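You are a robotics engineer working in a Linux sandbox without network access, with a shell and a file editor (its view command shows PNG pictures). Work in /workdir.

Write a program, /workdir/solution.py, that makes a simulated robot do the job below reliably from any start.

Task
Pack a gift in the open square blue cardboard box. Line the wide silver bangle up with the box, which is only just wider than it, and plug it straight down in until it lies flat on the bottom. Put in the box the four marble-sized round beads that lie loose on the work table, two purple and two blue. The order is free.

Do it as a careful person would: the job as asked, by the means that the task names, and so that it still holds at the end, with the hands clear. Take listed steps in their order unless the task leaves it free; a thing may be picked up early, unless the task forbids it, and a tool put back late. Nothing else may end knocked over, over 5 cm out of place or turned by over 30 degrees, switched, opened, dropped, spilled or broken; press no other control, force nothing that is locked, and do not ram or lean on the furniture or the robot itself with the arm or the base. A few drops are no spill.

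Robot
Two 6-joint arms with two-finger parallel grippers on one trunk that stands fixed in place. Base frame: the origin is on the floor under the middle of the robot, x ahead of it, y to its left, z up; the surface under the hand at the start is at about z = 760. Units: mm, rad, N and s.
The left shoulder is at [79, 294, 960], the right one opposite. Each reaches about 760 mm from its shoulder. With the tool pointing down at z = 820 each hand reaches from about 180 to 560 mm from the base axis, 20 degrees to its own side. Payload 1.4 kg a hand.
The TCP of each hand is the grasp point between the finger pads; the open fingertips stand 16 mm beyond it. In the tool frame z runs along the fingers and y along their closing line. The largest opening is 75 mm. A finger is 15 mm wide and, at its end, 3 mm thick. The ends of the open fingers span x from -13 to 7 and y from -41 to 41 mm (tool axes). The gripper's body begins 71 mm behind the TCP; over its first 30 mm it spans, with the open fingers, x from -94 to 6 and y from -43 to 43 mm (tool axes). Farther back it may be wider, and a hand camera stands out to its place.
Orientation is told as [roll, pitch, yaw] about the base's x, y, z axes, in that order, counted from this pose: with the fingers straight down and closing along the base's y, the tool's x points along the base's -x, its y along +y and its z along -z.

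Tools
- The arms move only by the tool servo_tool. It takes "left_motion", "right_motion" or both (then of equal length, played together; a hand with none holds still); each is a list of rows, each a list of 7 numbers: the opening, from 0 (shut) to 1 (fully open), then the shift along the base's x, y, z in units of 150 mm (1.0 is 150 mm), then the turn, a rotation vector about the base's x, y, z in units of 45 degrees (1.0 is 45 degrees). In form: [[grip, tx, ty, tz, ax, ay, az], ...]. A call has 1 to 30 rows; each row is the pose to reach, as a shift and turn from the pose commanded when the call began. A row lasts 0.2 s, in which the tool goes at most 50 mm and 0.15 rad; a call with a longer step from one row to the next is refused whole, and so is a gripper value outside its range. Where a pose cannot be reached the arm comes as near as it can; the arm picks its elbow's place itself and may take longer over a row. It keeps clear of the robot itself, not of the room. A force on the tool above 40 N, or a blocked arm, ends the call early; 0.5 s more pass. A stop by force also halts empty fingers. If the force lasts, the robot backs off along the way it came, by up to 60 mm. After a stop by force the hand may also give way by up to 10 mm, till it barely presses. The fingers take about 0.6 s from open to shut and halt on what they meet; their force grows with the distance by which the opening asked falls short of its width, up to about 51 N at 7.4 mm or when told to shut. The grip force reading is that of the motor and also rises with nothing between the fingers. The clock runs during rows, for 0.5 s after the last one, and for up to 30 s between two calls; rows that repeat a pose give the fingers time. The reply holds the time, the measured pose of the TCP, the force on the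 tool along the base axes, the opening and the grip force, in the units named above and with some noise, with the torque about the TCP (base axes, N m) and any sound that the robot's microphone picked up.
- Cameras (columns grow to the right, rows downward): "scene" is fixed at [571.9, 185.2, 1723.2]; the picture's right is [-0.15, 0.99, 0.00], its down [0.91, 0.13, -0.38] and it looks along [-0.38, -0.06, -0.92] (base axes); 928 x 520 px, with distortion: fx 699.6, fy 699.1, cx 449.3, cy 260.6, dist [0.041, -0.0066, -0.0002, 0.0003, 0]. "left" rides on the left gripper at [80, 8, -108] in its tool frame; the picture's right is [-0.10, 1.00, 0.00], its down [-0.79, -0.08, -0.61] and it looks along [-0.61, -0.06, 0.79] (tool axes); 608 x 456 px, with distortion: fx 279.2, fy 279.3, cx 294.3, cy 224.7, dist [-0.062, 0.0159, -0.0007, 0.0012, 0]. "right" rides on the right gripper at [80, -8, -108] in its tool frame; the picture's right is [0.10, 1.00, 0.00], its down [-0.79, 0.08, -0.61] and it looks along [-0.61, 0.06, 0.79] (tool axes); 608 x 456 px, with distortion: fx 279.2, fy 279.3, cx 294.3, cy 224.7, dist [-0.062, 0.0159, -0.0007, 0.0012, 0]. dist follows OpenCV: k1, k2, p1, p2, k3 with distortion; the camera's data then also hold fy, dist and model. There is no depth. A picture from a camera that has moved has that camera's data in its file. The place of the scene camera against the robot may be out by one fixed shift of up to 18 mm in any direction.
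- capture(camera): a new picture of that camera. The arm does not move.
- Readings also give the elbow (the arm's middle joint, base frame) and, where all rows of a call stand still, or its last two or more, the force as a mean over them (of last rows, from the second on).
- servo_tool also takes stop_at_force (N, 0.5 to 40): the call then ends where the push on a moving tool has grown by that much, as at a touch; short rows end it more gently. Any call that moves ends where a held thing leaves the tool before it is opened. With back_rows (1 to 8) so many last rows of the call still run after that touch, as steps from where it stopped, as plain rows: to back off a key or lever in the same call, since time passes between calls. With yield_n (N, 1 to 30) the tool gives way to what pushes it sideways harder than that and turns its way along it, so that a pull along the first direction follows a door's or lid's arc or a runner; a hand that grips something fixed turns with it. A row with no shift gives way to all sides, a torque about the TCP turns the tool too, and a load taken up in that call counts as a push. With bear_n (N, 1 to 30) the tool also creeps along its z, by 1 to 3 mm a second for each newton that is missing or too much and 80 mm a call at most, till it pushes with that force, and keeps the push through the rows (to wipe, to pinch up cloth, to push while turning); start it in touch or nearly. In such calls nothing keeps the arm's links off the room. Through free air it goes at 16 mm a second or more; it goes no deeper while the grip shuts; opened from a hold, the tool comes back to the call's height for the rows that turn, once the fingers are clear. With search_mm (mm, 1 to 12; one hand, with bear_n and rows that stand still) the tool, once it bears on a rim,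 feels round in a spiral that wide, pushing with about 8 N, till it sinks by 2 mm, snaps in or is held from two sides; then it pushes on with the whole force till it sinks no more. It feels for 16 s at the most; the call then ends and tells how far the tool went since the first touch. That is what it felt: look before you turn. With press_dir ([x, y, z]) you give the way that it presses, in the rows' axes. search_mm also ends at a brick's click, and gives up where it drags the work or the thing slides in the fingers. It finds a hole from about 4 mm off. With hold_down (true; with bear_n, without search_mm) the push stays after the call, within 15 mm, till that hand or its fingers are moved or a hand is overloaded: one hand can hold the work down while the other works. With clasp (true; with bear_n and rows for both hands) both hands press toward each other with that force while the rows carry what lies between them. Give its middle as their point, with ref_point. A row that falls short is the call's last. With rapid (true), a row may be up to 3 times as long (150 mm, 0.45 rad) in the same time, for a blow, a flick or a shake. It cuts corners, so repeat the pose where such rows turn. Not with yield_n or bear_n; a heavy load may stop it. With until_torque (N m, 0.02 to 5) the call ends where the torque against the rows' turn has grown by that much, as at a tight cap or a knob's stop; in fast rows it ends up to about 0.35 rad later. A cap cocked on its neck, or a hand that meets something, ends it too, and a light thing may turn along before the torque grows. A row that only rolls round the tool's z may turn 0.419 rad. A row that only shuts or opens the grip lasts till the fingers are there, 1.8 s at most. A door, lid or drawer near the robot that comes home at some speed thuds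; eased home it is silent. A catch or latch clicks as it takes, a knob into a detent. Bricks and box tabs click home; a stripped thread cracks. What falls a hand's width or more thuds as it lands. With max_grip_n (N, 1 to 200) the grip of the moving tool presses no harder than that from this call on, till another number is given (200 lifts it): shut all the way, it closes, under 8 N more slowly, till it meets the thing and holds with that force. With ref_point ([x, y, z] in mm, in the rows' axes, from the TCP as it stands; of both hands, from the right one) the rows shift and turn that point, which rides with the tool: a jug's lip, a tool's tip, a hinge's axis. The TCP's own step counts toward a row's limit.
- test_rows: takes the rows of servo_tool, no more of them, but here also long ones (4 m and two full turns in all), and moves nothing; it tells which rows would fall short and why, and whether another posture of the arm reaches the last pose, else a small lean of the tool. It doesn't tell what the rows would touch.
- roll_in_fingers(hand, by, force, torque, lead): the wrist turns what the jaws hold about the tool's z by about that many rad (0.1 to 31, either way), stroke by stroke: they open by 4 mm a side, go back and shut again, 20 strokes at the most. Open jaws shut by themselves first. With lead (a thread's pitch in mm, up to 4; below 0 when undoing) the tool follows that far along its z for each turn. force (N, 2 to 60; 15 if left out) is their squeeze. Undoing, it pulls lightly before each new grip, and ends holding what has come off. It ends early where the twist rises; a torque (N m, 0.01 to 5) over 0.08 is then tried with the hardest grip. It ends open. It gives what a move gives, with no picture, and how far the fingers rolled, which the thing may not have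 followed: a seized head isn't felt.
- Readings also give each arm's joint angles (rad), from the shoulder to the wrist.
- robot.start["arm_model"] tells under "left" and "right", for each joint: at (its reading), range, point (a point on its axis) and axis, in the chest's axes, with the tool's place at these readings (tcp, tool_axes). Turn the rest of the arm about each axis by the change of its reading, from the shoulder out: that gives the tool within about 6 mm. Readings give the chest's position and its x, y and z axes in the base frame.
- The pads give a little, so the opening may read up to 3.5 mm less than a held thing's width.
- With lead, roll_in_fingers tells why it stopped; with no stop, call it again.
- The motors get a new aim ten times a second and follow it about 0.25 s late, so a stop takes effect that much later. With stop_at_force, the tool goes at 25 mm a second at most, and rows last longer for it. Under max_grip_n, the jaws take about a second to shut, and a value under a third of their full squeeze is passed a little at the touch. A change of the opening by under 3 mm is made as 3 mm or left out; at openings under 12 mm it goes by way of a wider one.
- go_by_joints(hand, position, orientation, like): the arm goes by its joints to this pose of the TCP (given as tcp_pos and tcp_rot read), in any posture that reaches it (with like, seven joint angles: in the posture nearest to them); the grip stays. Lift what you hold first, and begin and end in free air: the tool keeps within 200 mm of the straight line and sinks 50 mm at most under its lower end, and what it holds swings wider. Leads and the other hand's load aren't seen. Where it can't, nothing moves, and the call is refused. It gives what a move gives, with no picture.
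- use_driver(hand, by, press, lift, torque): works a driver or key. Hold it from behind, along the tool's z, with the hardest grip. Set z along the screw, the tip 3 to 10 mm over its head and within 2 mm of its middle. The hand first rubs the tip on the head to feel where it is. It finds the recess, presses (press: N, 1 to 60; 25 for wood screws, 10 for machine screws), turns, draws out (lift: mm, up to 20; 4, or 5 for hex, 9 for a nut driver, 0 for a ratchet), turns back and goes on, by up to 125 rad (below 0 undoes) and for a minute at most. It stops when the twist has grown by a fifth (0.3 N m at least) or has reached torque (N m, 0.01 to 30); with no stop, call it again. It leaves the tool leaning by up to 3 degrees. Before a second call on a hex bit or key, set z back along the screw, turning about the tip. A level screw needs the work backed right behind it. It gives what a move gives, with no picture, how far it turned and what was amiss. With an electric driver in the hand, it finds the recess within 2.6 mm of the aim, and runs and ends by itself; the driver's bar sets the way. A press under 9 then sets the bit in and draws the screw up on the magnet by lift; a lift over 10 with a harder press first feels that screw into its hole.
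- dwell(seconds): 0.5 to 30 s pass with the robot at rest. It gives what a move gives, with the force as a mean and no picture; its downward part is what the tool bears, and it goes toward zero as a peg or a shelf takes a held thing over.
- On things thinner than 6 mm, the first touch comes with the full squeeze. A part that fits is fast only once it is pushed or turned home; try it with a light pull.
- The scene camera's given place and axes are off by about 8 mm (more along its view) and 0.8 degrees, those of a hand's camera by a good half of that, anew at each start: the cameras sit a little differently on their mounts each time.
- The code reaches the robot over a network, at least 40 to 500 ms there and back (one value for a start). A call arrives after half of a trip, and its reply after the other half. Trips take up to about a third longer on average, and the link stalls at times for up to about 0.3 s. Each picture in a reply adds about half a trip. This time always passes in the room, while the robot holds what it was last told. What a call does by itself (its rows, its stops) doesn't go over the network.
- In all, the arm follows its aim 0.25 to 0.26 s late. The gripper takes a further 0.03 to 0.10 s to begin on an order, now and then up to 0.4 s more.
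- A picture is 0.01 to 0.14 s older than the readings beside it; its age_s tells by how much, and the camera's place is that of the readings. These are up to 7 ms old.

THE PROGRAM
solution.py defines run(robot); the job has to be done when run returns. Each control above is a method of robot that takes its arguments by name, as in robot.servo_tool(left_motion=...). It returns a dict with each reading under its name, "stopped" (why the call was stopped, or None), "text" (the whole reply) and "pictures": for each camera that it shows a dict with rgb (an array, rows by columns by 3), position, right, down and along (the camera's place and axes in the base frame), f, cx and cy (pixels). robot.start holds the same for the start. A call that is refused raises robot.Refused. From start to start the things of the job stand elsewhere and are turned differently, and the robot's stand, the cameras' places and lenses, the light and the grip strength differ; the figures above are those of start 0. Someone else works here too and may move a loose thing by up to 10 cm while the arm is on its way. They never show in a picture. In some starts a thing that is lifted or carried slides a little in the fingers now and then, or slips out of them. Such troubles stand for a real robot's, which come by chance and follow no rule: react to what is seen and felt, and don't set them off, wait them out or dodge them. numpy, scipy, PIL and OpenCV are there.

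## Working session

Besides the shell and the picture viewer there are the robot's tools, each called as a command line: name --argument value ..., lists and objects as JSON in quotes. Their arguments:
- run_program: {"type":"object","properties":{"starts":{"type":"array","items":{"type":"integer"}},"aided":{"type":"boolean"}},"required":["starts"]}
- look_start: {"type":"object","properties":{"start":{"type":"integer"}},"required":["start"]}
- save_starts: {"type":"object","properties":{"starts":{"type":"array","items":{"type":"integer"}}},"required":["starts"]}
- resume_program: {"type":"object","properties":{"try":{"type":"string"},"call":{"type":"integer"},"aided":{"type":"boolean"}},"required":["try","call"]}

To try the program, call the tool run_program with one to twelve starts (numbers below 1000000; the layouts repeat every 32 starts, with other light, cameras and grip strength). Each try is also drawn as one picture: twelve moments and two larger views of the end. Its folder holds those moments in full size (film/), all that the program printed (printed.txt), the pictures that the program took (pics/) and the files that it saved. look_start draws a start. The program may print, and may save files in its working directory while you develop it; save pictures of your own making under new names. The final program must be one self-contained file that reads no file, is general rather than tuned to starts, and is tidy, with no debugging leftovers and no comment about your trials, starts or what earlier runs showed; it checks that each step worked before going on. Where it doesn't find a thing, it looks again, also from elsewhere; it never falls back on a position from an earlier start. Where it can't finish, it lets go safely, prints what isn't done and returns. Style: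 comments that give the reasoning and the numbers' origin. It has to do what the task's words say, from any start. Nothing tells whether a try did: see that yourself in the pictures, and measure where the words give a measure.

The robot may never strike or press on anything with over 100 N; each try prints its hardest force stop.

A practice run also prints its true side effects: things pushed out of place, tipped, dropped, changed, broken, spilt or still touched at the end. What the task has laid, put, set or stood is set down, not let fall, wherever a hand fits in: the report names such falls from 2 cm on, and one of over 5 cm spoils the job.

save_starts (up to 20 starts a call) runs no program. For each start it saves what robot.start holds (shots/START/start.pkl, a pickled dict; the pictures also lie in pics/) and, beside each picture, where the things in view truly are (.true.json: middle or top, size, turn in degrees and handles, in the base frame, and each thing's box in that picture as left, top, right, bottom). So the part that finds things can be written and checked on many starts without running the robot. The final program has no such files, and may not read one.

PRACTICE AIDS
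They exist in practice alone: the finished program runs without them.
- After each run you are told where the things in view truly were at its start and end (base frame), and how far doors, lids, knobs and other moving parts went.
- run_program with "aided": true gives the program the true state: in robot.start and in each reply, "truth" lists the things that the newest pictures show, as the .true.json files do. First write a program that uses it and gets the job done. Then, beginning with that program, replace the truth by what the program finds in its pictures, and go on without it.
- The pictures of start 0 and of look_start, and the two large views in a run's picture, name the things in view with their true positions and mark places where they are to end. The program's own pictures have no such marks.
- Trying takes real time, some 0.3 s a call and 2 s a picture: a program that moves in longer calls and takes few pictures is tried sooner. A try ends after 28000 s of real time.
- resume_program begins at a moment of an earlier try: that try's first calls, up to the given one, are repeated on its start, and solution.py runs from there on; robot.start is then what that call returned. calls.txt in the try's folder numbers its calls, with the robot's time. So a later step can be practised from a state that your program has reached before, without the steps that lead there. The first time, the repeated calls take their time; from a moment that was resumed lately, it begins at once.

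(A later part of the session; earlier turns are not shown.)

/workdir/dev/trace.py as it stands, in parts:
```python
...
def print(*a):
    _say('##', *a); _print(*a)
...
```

View /workdir/dev/v59.png

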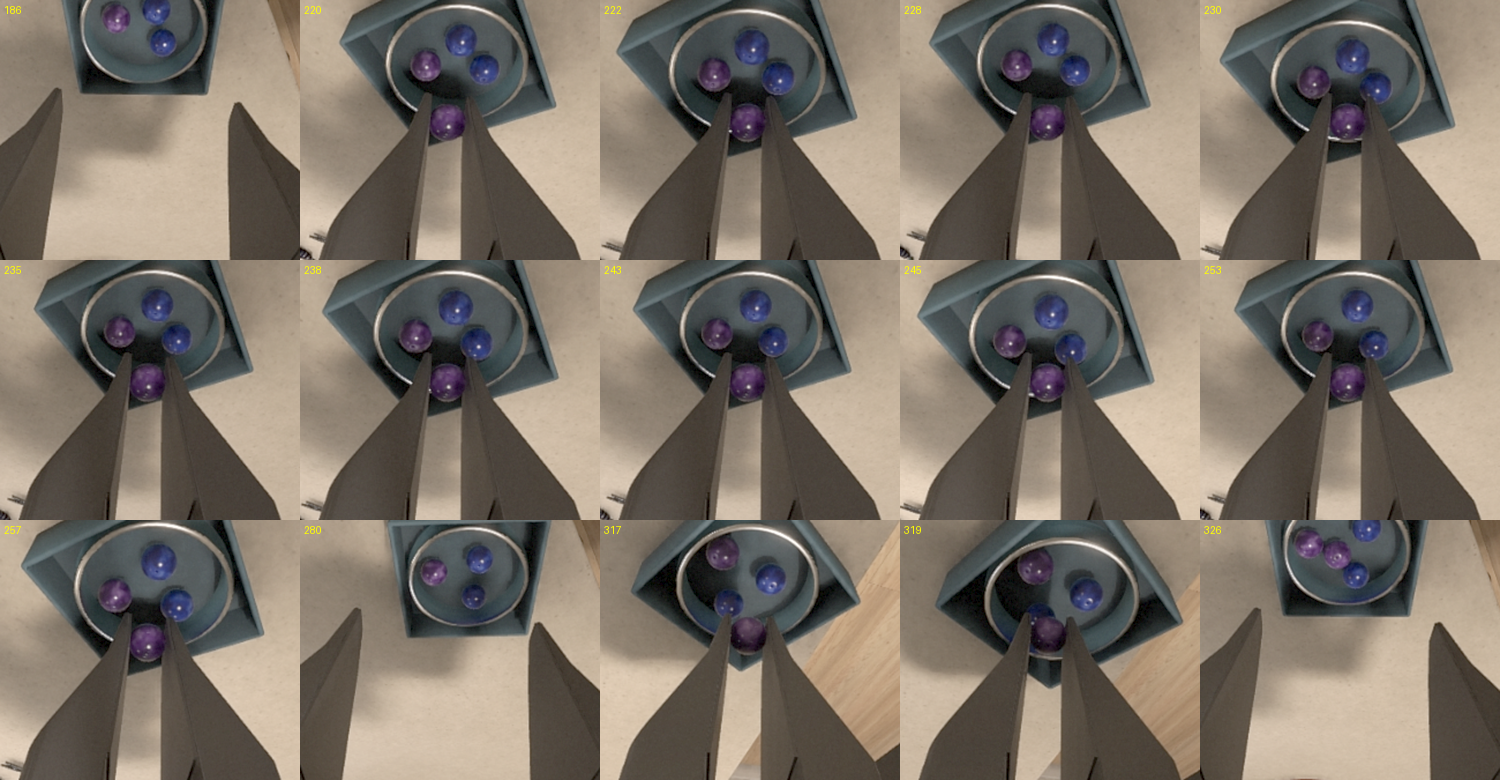

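run_program --starts '[60,61,62,63,193,194,195,197,198,202,204,206]'

```text
start 60: the program ran to its end; ended at 331 s after 203 calls; force stops 0; side effects: none; picture: runs/071_start60/film.png
truly, at the start (base frame, mm): silver bangle middle [377.0, 42.0, 769.0], turned 16.0 degrees; gift box middle [402.0, -135.0, 773.0], turned 154.0 degrees; large amethyst bead middle [269.0, -106.0, 768.0], turned -104.0 degrees; large amethyst bead middle [258.0, 424.0, 768.0], turned -169.0 degrees; large lapis bead middle [329.0, -262.0, 768.0], turned -21.0 degrees; large lapis bead middle [350.0, -224.0, 768.0], turned -91.0 degrees; round-nose pliers handle middle [589.0, -265.0, 764.0], turned to -0.0 degrees (shut 17.0, open 0.0); round-nose pliers middle [613.0, -292.0, 764.0], turned 28.0 degrees; round pendant blank middle [566.0, -82.0, 761.0], turned -90.0 degrees; chain-nose pliers middle [580.0, 97.0, 764.0], turned -90.0 degrees; peacock pendant middle [588.0, -3.0, 766.0], turned -90.0 degrees; stone bead link middle [609.0, -18.0, 764.0], turned -90.0 degrees; chain-nose pliers handle middle [616.0, 105.0, 764.0], turned to -0.0 degrees (shut 17.0, open 0.0); wire-wrapped silk bead middle [633.0, 34.0, 765.0], turned -128.0 degrees; wire-wrapped silk bead middle [626.0, -44.0, 765.0], turned -91.0 degrees; leather polishing block middle [570.0, -530.0, 772.0], turned -20.0 degrees
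truly, at the end (base frame, mm): silver bangle middle [401.0, -152.0, 773.0], turned -4.0 degrees; gift box middle [401.0, -152.0, 773.0], turned 154.0 degrees; large amethyst bead middle [393.0, -141.0, 772.0], turned -173.0 degrees; large amethyst bead middle [408.0, -162.0, 772.0], turned 89.0 degrees; large lapis bead middle [420.0, -145.0, 772.0], turned -18.0 degrees; large lapis bead middle [388.0, -167.0, 772.0], turned -86.0 degrees; leather polishing block middle [570.0, -530.0, 772.0], turned -20.0 degrees; copper disc middle [565.0, 585.0, 761.0], turned -90.0 degrees; steel bench block middle [590.0, 520.0, 769.0], turned -84.0 degrees; howlite bead middle [560.0, -355.0, 764.0], turned 4.0 degrees; turquoise bead middle [575.0, 405.0, 764.0], turned -43.0 degrees; copper disc middle [605.0, 600.0, 761.0], turned -90.0 degrees; copper disc middle [632.0, 573.0, 761.0], turned -90.0 degrees; flat-nose pliers middle [607.0, 323.0, 764.0], turned -18.0 degrees; flat-nose pliers handle middle [610.0, 358.0, 764.0], turned to -0.0 degrees (shut 17.0, open 0.0); finger ring middle [630.0, -640.0, 762.0], turned -90.0 degrees
truly, parts that move: round-nose pliers handle turns from 17 (shut) to 0 (open) degrees: -0 at the start, -0 to -0 on the way, -0 at the end; chain-nose pliers handle turns from 17 (shut) to 0 (open) degrees: -0 at the start, -0 to -0 on the way, -0 at the end; flat-nose pliers handle turns from 17 (shut) to 0 (open) degrees: -0 at the start, -0 to -0 on the way, -0 at the end

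start 61: the program ran to its end; ended at 275 s after 184 calls; force stops 0; side effects: none; picture: runs/071_start61/film.png
truly, at the start (base frame, mm): silver bangle middle [371.0, 132.0, 769.0], turned 123.0 degrees; gift box middle [524.0, -107.0, 773.0], turned -27.0 degrees; large amethyst bead middle [327.0, -138.0, 768.0], turned -153.0 degrees; large amethyst bead middle [344.0, 378.0, 768.0], turned 59.0 degrees; large lapis bead middle [466.0, -266.0, 768.0], turned 99.0 degrees; large lapis bead middle [339.0, -77.0, 768.0], turned 119.0 degrees; chain-nose pliers middle [630.0, 47.0, 764.0], turned -90.0 degrees; chain-nose pliers handle middle [666.0, 55.0, 764.0], turned to -0.0 degrees (shut 17.0, open 0.0); peacock pendant middle [638.0, -53.0, 766.0], turned -90.0 degrees; flat-nose pliers middle [657.0, 273.0, 764.0], turned -18.0 degrees; round pendant blank middle [616.0, -132.0, 761.0], turned -90.0 degrees; wire-wrapped silk bead middle [683.0, -16.0, 765.0], turned -128.0 degrees
truly, at the end (base frame, mm): silver bangle middle [521.0, -122.0, 773.0], turned 92.0 degrees; gift box middle [521.0, -122.0, 773.0], turned -29.0 degrees; large amethyst bead middle [510.0, -106.0, 772.0], turned 71.0 degrees; large amethyst bead middle [514.0, -133.0, 772.0], turned -34.0 degrees; large lapis bead middle [530.0, -129.0, 772.0], turned 159.0 degrees; large lapis bead middle [535.0, -113.0, 772.0], turned 105.0 degrees; howlite bead middle [610.0, -405.0, 764.0], turned 4.0 degrees
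truly, parts that move: chain-nose pliers handle turns from 17 (shut) to 0 (open) degrees: -0 at the start, -0 to -0 on the way, -0 at the end; round-nose pliers handle turns from 17 (shut) to 0 (open) degrees: -0 at the start, -0 to -0 on the way, -0 at the end; flat-nose pliers handle turns from 17 (shut) to 0 (open) degrees: -0 at the start, -0 to -0 on the way, -0 at the end; kitchen scale tare button slides from 0 (shut) to 2 (open) mm: -0 at the start, -0 to -0 on the way, -0 at the end

start 62: the program ran to its end; ended at 256 s after 167 calls; force stops 0; side effects: none; picture: runs/071_start62/film.png
truly, at the start (base frame, mm): silver bangle middle [460.0, 224.0, 769.0], turned -75.0 degrees; gift box middle [455.0, 51.0, 773.0], turned -43.0 degrees; large amethyst bead middle [406.0, -175.0, 768.0], turned -27.0 degrees; large amethyst bead middle [312.0, 371.0, 768.0], turned 29.0 degrees; large lapis bead middle [473.0, -300.0, 768.0], turned -28.0 degrees; large lapis bead middle [311.0, -56.0, 768.0], turned -20.0 degrees; round pendant blank middle [566.0, -32.0, 761.0], turned -90.0 degrees; peacock pendant middle [588.0, 48.0, 766.0], turned -90.0 degrees; steel bench block middle [590.0, 570.0, 769.0], turned -84.0 degrees; flat-nose pliers middle [607.0, 373.0, 764.0], turned -18.0 degrees; round-nose pliers handle middle [589.0, -215.0, 764.0], turned to -0.0 degrees (shut 17.0, open 0.0); stone bead link middle [609.0, 32.0, 764.0], turned -90.0 degrees; flat-nose pliers handle middle [610.0, 408.0, 764.0], turned to -0.0 degrees (shut 17.0, open 0.0); wire-wrapped silk bead middle [626.0, 7.0, 765.0], turned -91.0 degrees; stone bead link middle [609.0, 63.0, 764.0], turned 90.0 degrees; round-nose pliers middle [613.0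, -242.0, 764.0], turned 28.0 degrees
truly, at the end (base frame, mm): silver bangle middle [475.0, 66.0, 773.0], turned -83.0 degrees; gift box middle [475.0, 66.0, 773.0], turned -30.0 degrees; large amethyst bead middle [473.0, 82.0, 772.0], turned 34.0 degrees; large amethyst bead middle [499.0, 63.0, 772.0], turned -19.0 degrees; large lapis bead middle [462.0, 53.0, 772.0], turned 57.0 degrees; large lapis bead middle [459.0, 69.0, 772.0], turned 16.0 degrees; leather polishing block middle [570.0, -480.0, 772.0], turned -20.0 degrees; howlite bead middle [560.0, -305.0, 764.0], turned 4.0 degrees; finger ring middle [630.0, -590.0, 762.0], turned -90.0 degrees; measuring jug middle [620.0, -680.0, 832.0], turned 155.0 degrees; finger ring middle [660.0, -555.0, 762.0], turned -90.0 degrees
truly, parts that move: round-nose pliers handle turns from 17 (shut) to 0 (open) degrees: -0 at the start, -0 to -0 on the way, -0 at the end; flat-nose pliers handle turns from 17 (shut) to 0 (open) degrees: -0 at the start, -0 to -0 on the way, -0 at the end; chain-nose pliers handle turns from 17 (shut) to 0 (open) degrees: -0 at the start, -0 to -0 on the way, -0 at the end; kitchen scale tare button slides from 0 (shut) to 2 (open) mm: -0 at the start, -0 to -0 on the way, -0 at the end

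start 63: the program ran to its end; ended at 247 s after 161 calls; force stops 0; side effects: none; picture: runs/071_start63/film.png
truly, at the start (base frame, mm): silver bangle middle [392.0, 121.0, 769.0], turned 64.0 degrees; gift box middle [507.0, 12.0, 773.0], turned -125.0 degrees; large amethyst bead middle [345.0, -119.0, 768.0], turned 9.0 degrees; large amethyst bead middle [325.0, 378.0, 768.0], turned -161.0 degrees; large lapis bead middle [437.0, -335.0, 768.0], turned 46.0 degrees; large lapis bead middle [412.0, 7.0, 768.0], turned 40.0 degrees; chain-nose pliers middle [630.0, 97.0, 764.0], turned -90.0 degrees; peacock pendant middle [638.0, -3.0, 766.0], turned -90.0 degrees; chain-nose pliers handle middle [666.0, 105.0, 764.0], turned to -0.0 degrees (shut 17.0, open 0.0); stone bead link middle [659.0, 13.0, 764.0], turned 90.0 degrees; round pendant blank middle [616.0, -82.0, 761.0], turned -90.0 degrees; flat-nose pliers middle [657.0, 323.0, 764.0], turned -18.0 degrees; stone bead link middle [659.0, -18.0, 764.0], turned -90.0 degrees; wire-wrapped silk bead middle [683.0, 34.0, 765.0], turned -128.0 degrees
truly, at the end (base frame, mm): silver bangle middle [502.0, 12.0, 773.0], turned 65.0 degrees; gift box middle [502.0, 12.0, 773.0], turned -121.0 degrees; large amethyst bead middle [494.0, 18.0, 772.0], turned 34.0 degrees; large amethyst bead middle [497.0, -2.0, 772.0], turned 98.0 degrees; large lapis bead middle [511.0, 24.0, 772.0], turned 88.0 degrees; large lapis bead middle [518.0, -2.0, 772.0], turned 115.0 degrees; leather polishing block middle [620.0, -530.0, 772.0], turned -20.0 degrees; howlite bead middle [610.0, -355.0, 764.0], turned 4.0 degrees
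truly, parts that move: chain-nose pliers handle turns from 17 (shut) to 0 (open) degrees: -0 at the start, -0 to -0 on the way, -0 at the end; round-nose pliers handle turns from 17 (shut) to 0 (open) degrees: -0 at the start, -0 to -0 on the way, -0 at the end; flat-nose pliers handle turns from 17 (shut) to 0 (open) degrees: -0 at the start, -0 to -0 on the way, -0 at the end; jump ring end turns from 0 (shut) to 35 (open) degrees: 0 at the start, 0 to 0 on the way, -0 at the end; kitchen scale tare button slides from 0 (shut) to 2 (open) mm: -0 at the start, -0 to -0 on the way, -0 at the end

start 193: the program ran to its end; ended at 273 s after 213 calls; force stops 0; side effects: none; picture: runs/071_start193/film.png
truly, at the start (base frame, mm): silver bangle middle [380.0, 260.0, 769.0], turned 3.0 degrees; gift box middle [414.0, 48.0, 773.0], turned -94.0 degrees; large amethyst bead middle [313.0, -301.0, 768.0], turned 20.0 degrees; large amethyst bead middle [266.0, 387.0, 768.0], turned 56.0 degrees; large lapis bead middle [296.0, -238.0, 768.0], turned -101.0 degrees; large lapis bead middle [287.0, -132.0, 768.0], turned -18.0 degrees; round pendant blank middle [566.0, -82.0, 761.0], turned -90.0 degrees; peacock pendant middle [588.0, -3.0, 766.0], turned -90.0 degrees; round-nose pliers handle middle [589.0, -265.0, 764.0], turned to -0.0 degrees (shut 17.0, open 0.0); stone bead link middle [609.0, -18.0, 764.0], turned -90.0 degrees; wire-wrapped silk bead middle [626.0, -44.0, 765.0], turned -91.0 degrees; round-nose pliers middle [613.0, -292.0, 764.0], turned 28.0 degrees; stone bead link middle [609.0, 13.0, 764.0], turned 90.0 degrees; stone bead link middle [639.0, -68.0, 764.0], turned 174.0 degrees; wire-wrapped silk bead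 middle [663.0, -79.0, 765.0], turned -39.0 degrees; turquoise bead middle [575.0, 405.0, 764.0], turned -43.0 degrees
truly, at the end (base frame, mm): silver bangle middle [418.0, 146.0, 773.0], turned -16.0 degrees; gift box middle [418.0, 146.0, 773.0], turned -93.0 degrees; large amethyst bead middle [422.0, 149.0, 772.0], turned 91.0 degrees; large amethyst bead middle [401.0, 154.0, 772.0], turned 17.0 degrees; large lapis bead middle [416.0, 123.0, 772.0], turned 160.0 degrees; large lapis bead middle [440.0, 143.0, 772.0], turned 113.0 degrees; leather polishing block middle [570.0, -530.0, 772.0], turned -20.0 degrees; copper disc middle [565.0, 585.0, 761.0], turned -90.0 degrees; steel bench block middle [590.0, 520.0, 769.0], turned -84.0 degrees; howlite bead middle [560.0, -355.0, 764.0], turned 4.0 degrees; copper disc middle [605.0, 600.0, 761.0], turned -90.0 degrees; copper disc middle [632.0, 573.0, 761.0], turned -90.0 degrees; flat-nose pliers middle [607.0, 323.0, 764.0], turned -18.0 degrees; flat-nose pliers handle middle [610.0, 358.0, 764.0], turned to -0.0 degrees (shut 17.0, open 0.0); round-nose pliers middle [613.0, -292.0, 764.0], turned 28.0 degrees; measuring jug middle [620.0, -730.0, 832.0], turned 155.0 degrees
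truly, parts that move: round-nose pliers handle turns from 17 (shut) to 0 (open) degrees: -0 at the start, -0 to -0 on the way, -0 at the end; flat-nose pliers handle turns from 17 (shut) to 0 (open) degrees: -0 at the start, -0 to -0 on the way, -0 at the end; chain-nose pliers handle turns from 17 (shut) to 0 (open) degrees: -0 at the start, -0 to -0 on the way, -0 at the end

start 194: the program ran to its end; ended at 231 s after 161 calls; force stops 0; side effects: none; picture: runs/071_start194/film.png
truly, at the start (base frame, mm): silver bangle middle [484.0, 127.0, 769.0], turned -60.0 degrees; gift box middle [496.0, 6.0, 773.0], turned 68.0 degrees; large amethyst bead middle [495.0, -247.0, 768.0], turned -170.0 degrees; large amethyst bead middle [401.0, 363.0, 768.0], turned 63.0 degrees; large lapis bead middle [361.0, -200.0, 768.0], turned 163.0 degrees; large lapis bead middle [478.0, -115.0, 768.0], turned -39.0 degrees; round pendant blank middle [616.0, -132.0, 761.0], turned -90.0 degrees; copper disc middle [615.0, 535.0, 761.0], turned -90.0 degrees; steel bench block middle [640.0, 470.0, 769.0], turned -84.0 degrees; peacock pendant middle [638.0, -53.0, 766.0], turned -90.0 degrees
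truly, at the end (base frame, mm): silver bangle middle [485.0, 8.0, 773.0], turned -69.0 degrees; gift box middle [485.0, 7.0, 773.0], turned 70.0 degrees; large amethyst bead middle [476.0, 17.0, 772.0], turned -115.0 degrees; large amethyst bead middle [477.0, -5.0, 772.0], turned 20.0 degrees; large lapis bead middle [499.0, -10.0, 772.0], turned 4.0 degrees; large lapis bead middle [495.0, 12.0, 772.0], turned -47.0 degrees; leather polishing block middle [620.0, -580.0, 772.0], turned -20.0 degrees; howlite bead middle [610.0, -405.0, 764.0], turned 4.0 degrees
truly, parts that move: chain-nose pliers handle turns from 17 (shut) to 0 (open) degrees: -0 at the start, -0 to -0 on the way, -0 at the end; flat-nose pliers handle turns from 17 (shut) to 0 (open) degrees: -0 at the start, -0 to -0 on the way, -0 at the end; round-nose pliers handle turns from 17 (shut) to 0 (open) degrees: -0 at the start, -0 to -0 on the way, -0 at the end; oval jump ring end turns from 0 (shut) to 35 (open) degrees: -0 at the start, -0 to -0 on the way, -0 at the end

start 195: the program ran to its end; ended at 232 s after 175 calls; force stops 0; side effects: none; picture: runs/071_start195/film.png
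truly, at the start (base frame, mm): silver bangle middle [518.0, 104.0, 769.0], turned 138.0 degrees; gift box middle [435.0, -146.0, 773.0], turned -68.0 degrees; large amethyst bead middle [323.0, -186.0, 768.0], turned -155.0 degrees; large amethyst bead middle [318.0, 111.0, 768.0], turned -5.0 degrees; large lapis bead middle [440.0, -237.0, 768.0], turned 9.0 degrees; large lapis bead middle [332.0, -87.0, 768.0], turned 64.0 degrees; copper disc middle [615.0, 535.0, 761.0], turned -90.0 degrees; steel bench block middle [640.0, 470.0, 769.0], turned -84.0 degrees; round pendant blank middle [616.0, -132.0, 761.0], turned -90.0 degrees; flat-nose pliers middle [657.0, 273.0, 764.0], turned -18.0 degrees; flat-nose pliers handle middle [660.0, 308.0, 764.0], turned to -0.0 degrees (shut 17.0, open 0.0); copper disc middle [655.0, 550.0, 761.0], turned -90.0 degrees
truly, at the end (base frame, mm): silver bangle middle [439.0, -161.0, 773.0], turned 82.0 degrees; gift box middle [439.0, -161.0, 773.0], turned -70.0 degrees; large amethyst bead middle [426.0, -175.0, 772.0], turned -175.0 degrees; large amethyst bead middle [438.0, -161.0, 772.0], turned 62.0 degrees; large lapis bead middle [425.0, -143.0, 772.0], turned -1.0 degrees; large lapis bead middle [454.0, -152.0, 772.0], turned 17.0 degrees; leather polishing block middle [620.0, -580.0, 772.0], turned -20.0 degrees; howlite bead middle [610.0, -405.0, 764.0], turned 4.0 degrees
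truly, parts that move: flat-nose pliers handle turns from 17 (shut) to 0 (open) degrees: -0 at the start, -0 to -0 on the way, -0 at the end; round-nose pliers handle turns from 17 (shut) to 0 (open) degrees: -0 at the start, -0 to -0 on the way, -0 at the end; chain-nose pliers handle turns from 17 (shut) to 0 (open) degrees: -0 at the start, -0 to -0 on the way, -0 at the end

start 197: the program ran to its end; ended at 218 s after 192 calls; force stops 0; side effects: none; picture: runs/071_start197/film.png
truly, at the start (base frame, mm): silver bangle middle [390.0, 85.0, 769.0], turned -42.0 degrees; gift box middle [354.0, -109.0, 773.0], turned 83.0 degrees; large amethyst bead middle [343.0, -247.0, 768.0], turned -40.0 degrees; large amethyst bead middle [446.0, 268.0, 768.0], turned 79.0 degrees; large lapis bead middle [406.0, -257.0, 768.0], turned -53.0 degrees; large lapis bead middle [422.0, -113.0, 768.0], turned 19.0 degrees; round-nose pliers handle middle [639.0, -315.0, 764.0], turned to -0.0 degrees (shut 17.0, open 0.0); howlite bead middle [610.0, -405.0, 764.0], turned 4.0 degrees; round pendant blank middle [616.0, -132.0, 761.0], turned -90.0 degrees; chain-nose pliers middle [630.0, 47.0, 764.0], turned -90.0 degrees; round-nose pliers middle [663.0, -342.0, 764.0], turned 28.0 degrees; chain-nose pliers handle middle [666.0, 55.0, 764.0], turned to -0.0 degrees (shut 17.0, open 0.0); peacock pendant middle [638.0, -53.0, 766.0], turned -90.0 degrees; flat-nose pliers middle [657.0, 273.0, 764.0], turned -18.0 degrees; stone bead link middle [659.0, -37.0, 764.0], turned 90.0 degrees; stone bead link middle [659.0, -68.0, 764.0], turned -90.0 degrees
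truly, at the end (base frame, mm): silver bangle middle [341.0, -106.0, 773.0], turned -59.0 degrees; gift box middle [341.0, -106.0, 773.0], turned 84.0 degrees; large amethyst bead middle [326.0, -118.0, 772.0], turned -19.0 degrees; large amethyst bead middle [334.0, -96.0, 772.0], turned 3.0 degrees; large lapis bead middle [363.0, -96.0, 772.0], turned -105.0 degrees; large lapis bead middle [343.0, -116.0, 772.0], turned -24.0 degrees; leather polishing block middle [620.0, -580.0, 772.0], turned -20.0 degrees; howlite bead middle [610.0, -405.0, 764.0], turned 4.0 degrees
truly, parts that move: round-nose pliers handle turns from 17 (shut) to 0 (open) degrees: -0 at the start, -0 to -0 on the way, -0 at the end; chain-nose pliers handle turns from 17 (shut) to 0 (open) degrees: -0 at the start, -0 to -0 on the way, -0 at the end; flat-nose pliers handle turns from 17 (shut) to 0 (open) degrees: -0 at the start, -0 to -0 on the way, -0 at the end

start 198: the program ran to its end; ended at 253 s after 161 calls; force stops 0; side effects: none; picture: runs/071_start198/film.png
truly, at the start (base frame, mm): silver bangle middle [572.0, 180.0, 769.0], turned 54.0 degrees; gift box middle [489.0, 11.0, 773.0], turned -121.0 degrees; large amethyst bead middle [529.0, -111.0, 768.0], turned -75.0 degrees; large amethyst bead middle [464.0, 362.0, 768.0], turned -29.0 degrees; large lapis bead middle [562.0, -248.0, 768.0], turned -147.0 degrees; large lapis bead middle [399.0, -128.0, 768.0], turned 121.0 degrees; round pendant blank middle [666.0, -82.0, 761.0], turned -90.0 degrees
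truly, at the end (base frame, mm): silver bangle middle [478.0, 14.0, 773.0], turned 33.0 degrees; gift box middle [478.0, 14.0, 773.0], turned -120.0 degrees; large amethyst bead middle [489.0, 30.0, 772.0], turned -60.0 degrees; large amethyst bead middle [495.0, -2.0, 772.0], turned -75.0 degrees; large lapis bead middle [471.0, 23.0, 772.0], turned -117.0 degrees; large lapis bead middle [463.0, 9.0, 772.0], turned 108.0 degrees
truly, parts that move: chain-nose pliers handle turns from 17 (shut) to 0 (open) degrees: -0 at the start, -0 to -0 on the way, -0 at the end; flat-nose pliers handle turns from 17 (shut) to 0 (open) degrees: -0 at the start, -0 to -0 on the way, -0 at the end; round-nose pliers handle turns from 17 (shut) to 0 (open) degrees: -0 at the start, -0 to -0 on the way, -0 at the end; kitchen scale tare button slides from 0 (shut) to 2 (open) mm: -0 at the start, -0 to -0 on the way, -0 at the end

start 202: the program ran to its end; ended at 253 s after 177 calls; force stops 0; side effects: none; picture: runs/071_start202/film.png
truly, at the start (base frame, mm): silver bangle middle [485.0, 145.0, 769.0], turned -47.0 degrees; gift box middle [500.0, 28.0, 773.0], turned 152.0 degrees; large amethyst bead middle [433.0, -110.0, 768.0], turned -116.0 degrees; large amethyst bead middle [492.0, 352.0, 768.0], turned -118.0 degrees; large lapis bead middle [350.0, -167.0, 768.0], turned -164.0 degrees; large lapis bead middle [315.0, -61.0, 768.0], turned 92.0 degrees; round pendant blank middle [616.0, -82.0, 761.0], turned -90.0 degrees; peacock pendant middle [638.0, -3.0, 766.0], turned -90.0 degrees; stone bead link middle [659.0, -18.0, 764.0], turned -90.0 degrees; round-nose pliers handle middle [639.0, -265.0, 764.0], turned to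 -0.0 degrees (shut 17.0, open 0.0); stone bead link middle [659.0, 13.0, 764.0], turned 90.0 degrees; wire-wrapped silk bead middle [676.0, -44.0, 765.0], turned -91.0 degrees; stone bead link middle [689.0, -68.0, 764.0], turned 174.0 degrees; chain-nose pliers middle [630.0, 97.0, 764.0], turned -90.0 degrees; round-nose pliers middle [663.0, -292.0, 764.0], turned 28.0 degrees; wire-wrapped silk bead middle [683.0, 34.0, 765.0], turned -128.0 degrees
truly, at the end (base frame, mm): silver bangle middle [481.0, 30.0, 773.0], turned -57.0 degrees; gift box middle [481.0, 30.0, 773.0], turned 153.0 degrees; large amethyst bead middle [500.0, 39.0, 772.0], turned -126.0 degrees; large amethyst bead middle [484.0, 44.0, 772.0], turned -31.0 degrees; large lapis bead middle [476.0, 29.0, 772.0], turned -150.0 degrees; large lapis bead middle [493.0, 9.0, 772.0], turned -109.0 degrees; leather polishing block middle [620.0, -530.0, 772.0], turned -20.0 degrees; copper disc middle [615.0, 585.0, 761.0], turned -90.0 degrees; turquoise bead middle [625.0, 405.0, 764.0], turned -43.0 degrees; steel bench block middle [640.0, 520.0, 769.0], turned -84.0 degrees; howlite bead middle [610.0, -355.0, 764.0], turned 4.0 degrees; copper disc middle [655.0, 600.0, 761.0], turned -90.0 degrees
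truly, parts that move: round-nose pliers handle turns from 17 (shut) to 0 (open) degrees: -0 at the start, -0 to -0 on the way, -0 at the end; chain-nose pliers handle turns from 17 (shut) to 0 (open) degrees: -0 at the start, -0 to -0 on the way, -0 at the end; flat-nose pliers handle turns from 17 (shut) to 0 (open) degrees: -0 at the start, -0 to -0 on the way, -0 at the end

start 204: the program ran to its end; ended at 260 s after 219 calls; force stops 0; side effects: none; picture: runs/071_start204/film.png
truly, at the start (base frame, mm): silver bangle middle [317.0, 110.0, 769.0], turned 102.0 degrees; gift box middle [351.0, -75.0, 773.0], turned -127.0 degrees; large amethyst bead middle [365.0, -308.0, 768.0], turned -19.0 degrees; large amethyst bead middle [334.0, 379.0, 768.0], turned -110.0 degrees; large lapis bead middle [441.0, -377.0, 768.0], turned 156.0 degrees; large lapis bead middle [341.0, -158.0, 768.0], turned 65.0 degrees; howlite bead middle [560.0, -355.0, 764.0], turned 4.0 degrees; round-nose pliers handle middle [589.0, -265.0, 764.0], turned to -0.0 degrees (shut 17.0, open 0.0); round-nose pliers middle [613.0, -292.0, 764.0], turned 28.0 degrees; round pendant blank middle [566.0, -82.0, 761.0], turned -90.0 degrees; chain-nose pliers middle [580.0, 97.0, 764.0], turned -90.0 degrees; peacock pendant middle [588.0, -3.0, 766.0], turned -90.0 degrees; stone bead link middle [609.0, 13.0, 764.0], turned 90.0 degrees; chain-nose pliers handle middle [616.0, 105.0, 764.0], turned to -0.0 degrees (shut 17.0, open 0.0); wire-wrapped silk bead middle [633.0, 34.0, 765.0], turned -128.0 degrees; leather polishing block middle [570.0, -530.0, 772.0], turned -20.0 degrees
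truly, at the end (base frame, mm): silver bangle middle [353.0, -97.0, 773.0], turned 82.0 degrees; gift box middle [353.0, -97.0, 773.0], turned -131.0 degrees; large amethyst bead middle [366.0, -77.0, 772.0], turned -43.0 degrees; large amethyst bead middle [345.0, -89.0, 772.0], turned -177.0 degrees; large lapis bead middle [356.0, -102.0, 772.0], turned 155.0 degrees; large lapis bead middle [346.0, -116.0, 772.0], turned 34.0 degrees; leather polishing block middle [570.0, -530.0, 772.0], turned -20.0 degrees; howlite bead middle [560.0, -355.0, 764.0], turned 4.0 degrees; flat-nose pliers middle [607.0, 323.0, 764.0], turned -18.0 degrees; finger ring middle [630.0, -640.0, 762.0], turned -90.0 degrees; round-nose pliers middle [613.0, -292.0, 764.0], turned 28.0 degrees; measuring jug middle [620.0, -730.0, 832.0], turned 155.0 degrees
truly, parts that move: round-nose pliers handle turns from 17 (shut) to 0 (open) degrees: -0 at the start, -0 to -0 on the way, -0 at the end; chain-nose pliers handle turns from 17 (shut) to 0 (open) degrees: -0 at the start, -0 to -0 on the way, -0 at the end; flat-nose pliers handle turns from 17 (shut) to 0 (open) degrees: -0 at the start, -0 to -0 on the way, -0 at the end; kitchen scale tare button slides from 0 (shut) to 2 (open) mm: -0 at the start, -0 to -0 on the way, -0 at the end

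start 206: the program ran to its end; ended at 309 s after 216 calls; force stops 0; side effects: none; picture: runs/071_start206/film.png
truly, at the start (base frame, mm): silver bangle middle [501.0, 225.0, 769.0], turned 94.0 degrees; gift box middle [472.0, 121.0, 773.0], turned -11.0 degrees; large amethyst bead middle [444.0, -247.0, 768.0], turned -77.0 degrees; large amethyst bead middle [499.0, 291.0, 768.0], turned -176.0 degrees; large lapis bead middle [398.0, -339.0, 768.0], turned 27.0 degrees; large lapis bead middle [463.0, -69.0, 768.0], turned -82.0 degrees; round pendant blank middle [616.0, -32.0, 761.0], turned -90.0 degrees; round-nose pliers handle middle [639.0, -215.0, 764.0], turned to -0.0 degrees (shut 17.0, open 0.0); howlite bead middle [610.0, -305.0, 764.0], turned 4.0 degrees; round-nose pliers middle [663.0, -242.0, 764.0], turned 28.0 degrees
truly, at the end (base frame, mm): silver bangle middle [464.0, 119.0, 773.0], turned 81.0 degrees; gift box middle [464.0, 119.0, 773.0], turned -11.0 degrees; large amethyst bead middle [468.0, 128.0, 772.0], turned -17.0 degrees; large amethyst bead middle [446.0, 125.0, 772.0], turned 158.0 degrees; large lapis bead middle [455.0, 105.0, 772.0], turned 56.0 degrees; large lapis bead middle [486.0, 118.0, 772.0], turned -82.0 degrees; leather polishing block middle [620.0, -480.0, 772.0], turned -20.0 degrees
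truly, parts that move: round-nose pliers handle turns from 17 (shut) to 0 (open) degrees: -0 at the start, -0 to -0 on the way, -0 at the end; chain-nose pliers handle turns from 17 (shut) to 0 (open) degrees: -0 at the start, -0 to -0 on the way, -0 at the end; flat-nose pliers handle turns from 17 (shut) to 0 (open) degrees: -0 at the start, -0 to -0 on the way, -0 at the end; kitchen scale tare button slides from 0 (shut) to 2 (open) mm: -0 at the start, -0 to -0 on the way, -0 at the end
```

View /workdir/runs/071_start193/film.png

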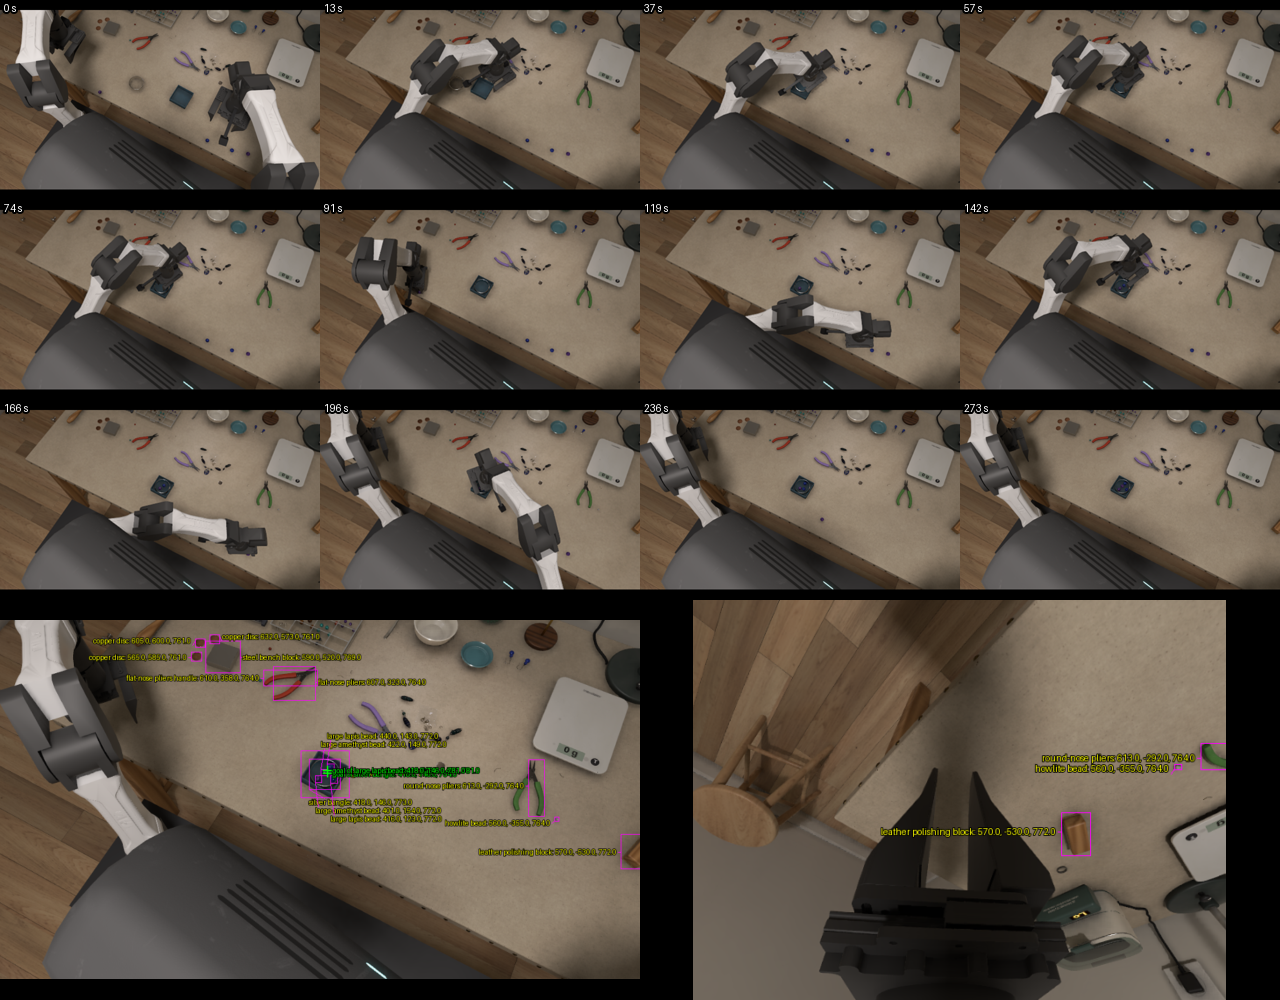

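```bash
cd /workdir; cmp solution.py runs/071_start206/solution.py && echo same; cat runs/071_start*/printed.txt | wc -c; sed -n 1,45p solution.py; python3 -m pyflakes solution.py 2>&1 | head -3; grep -c "print(" solution.py
```

```text
same
0
"""Pack the gift box: plug the bangle in, then set the four beads down inside it.

The arms' readings are off by millimetres and degrees, so they only bring a hand near a thing.
The last stretch is steered by that hand's own camera, which sees the thing and the fingertips
together.  Units are mm, rad and N; "base" and "tool" are the frames of the robot's description.
"""
from collections import namedtuple
from itertools import islice, product

import cv2
import numpy as np
from scipy.ndimage import gaussian_filter1d, map_coordinates
from scipy.optimize import least_squares
from scipy.spatial.transform import Rotation

# The things' sizes.
TABLE_Z = 760.0
BOX_HALF, BOX_HEIGHT, BOX_FLOOR = 39.7, 26.0, 4.0
BANGLE_INNER, BANGLE_HEIGHT = 32.5, 18.0
BANGLE_RIM = 33.0            # radius of the glinting line along its top
BEAD_RADIUS = 8.0
BEAD_COUNT = 4

# The gripper, in tool axes.  A finger is a right triangle: its edge on the camera's side runs
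# straight along z, and the corner at the end of that edge is what the camera sees as the tip.
OPENING = 75.0
TIP_X, TIP_Z, TIP_WIDTH, TIP_THICKNESS = 7.0, 16.0, 11.6, 3.0
FINGER_FLARE = 0.87          # how much wider a finger gets for each mm from its tip
TOOL_DOWN = np.diag([-1.0, 1.0, -1.0])

# Where loose things are looked for: all that the arms reach over the table.
WORK_X, WORK_Y = (200.0, 680.0), (-600.0, 600.0)

UP = np.array([0.0, 0.0, 1.0])
DEG = np.pi / 180


def turn(vector):
    """Rotation matrix of a rotation vector."""
    return cv2.Rodrigues(np.asarray(vector, float))[0]


def turn_vector(matrix):
    return Rotation.from_matrix(matrix).as_rotvec()

python3.13: No module named pyflakes
5
```

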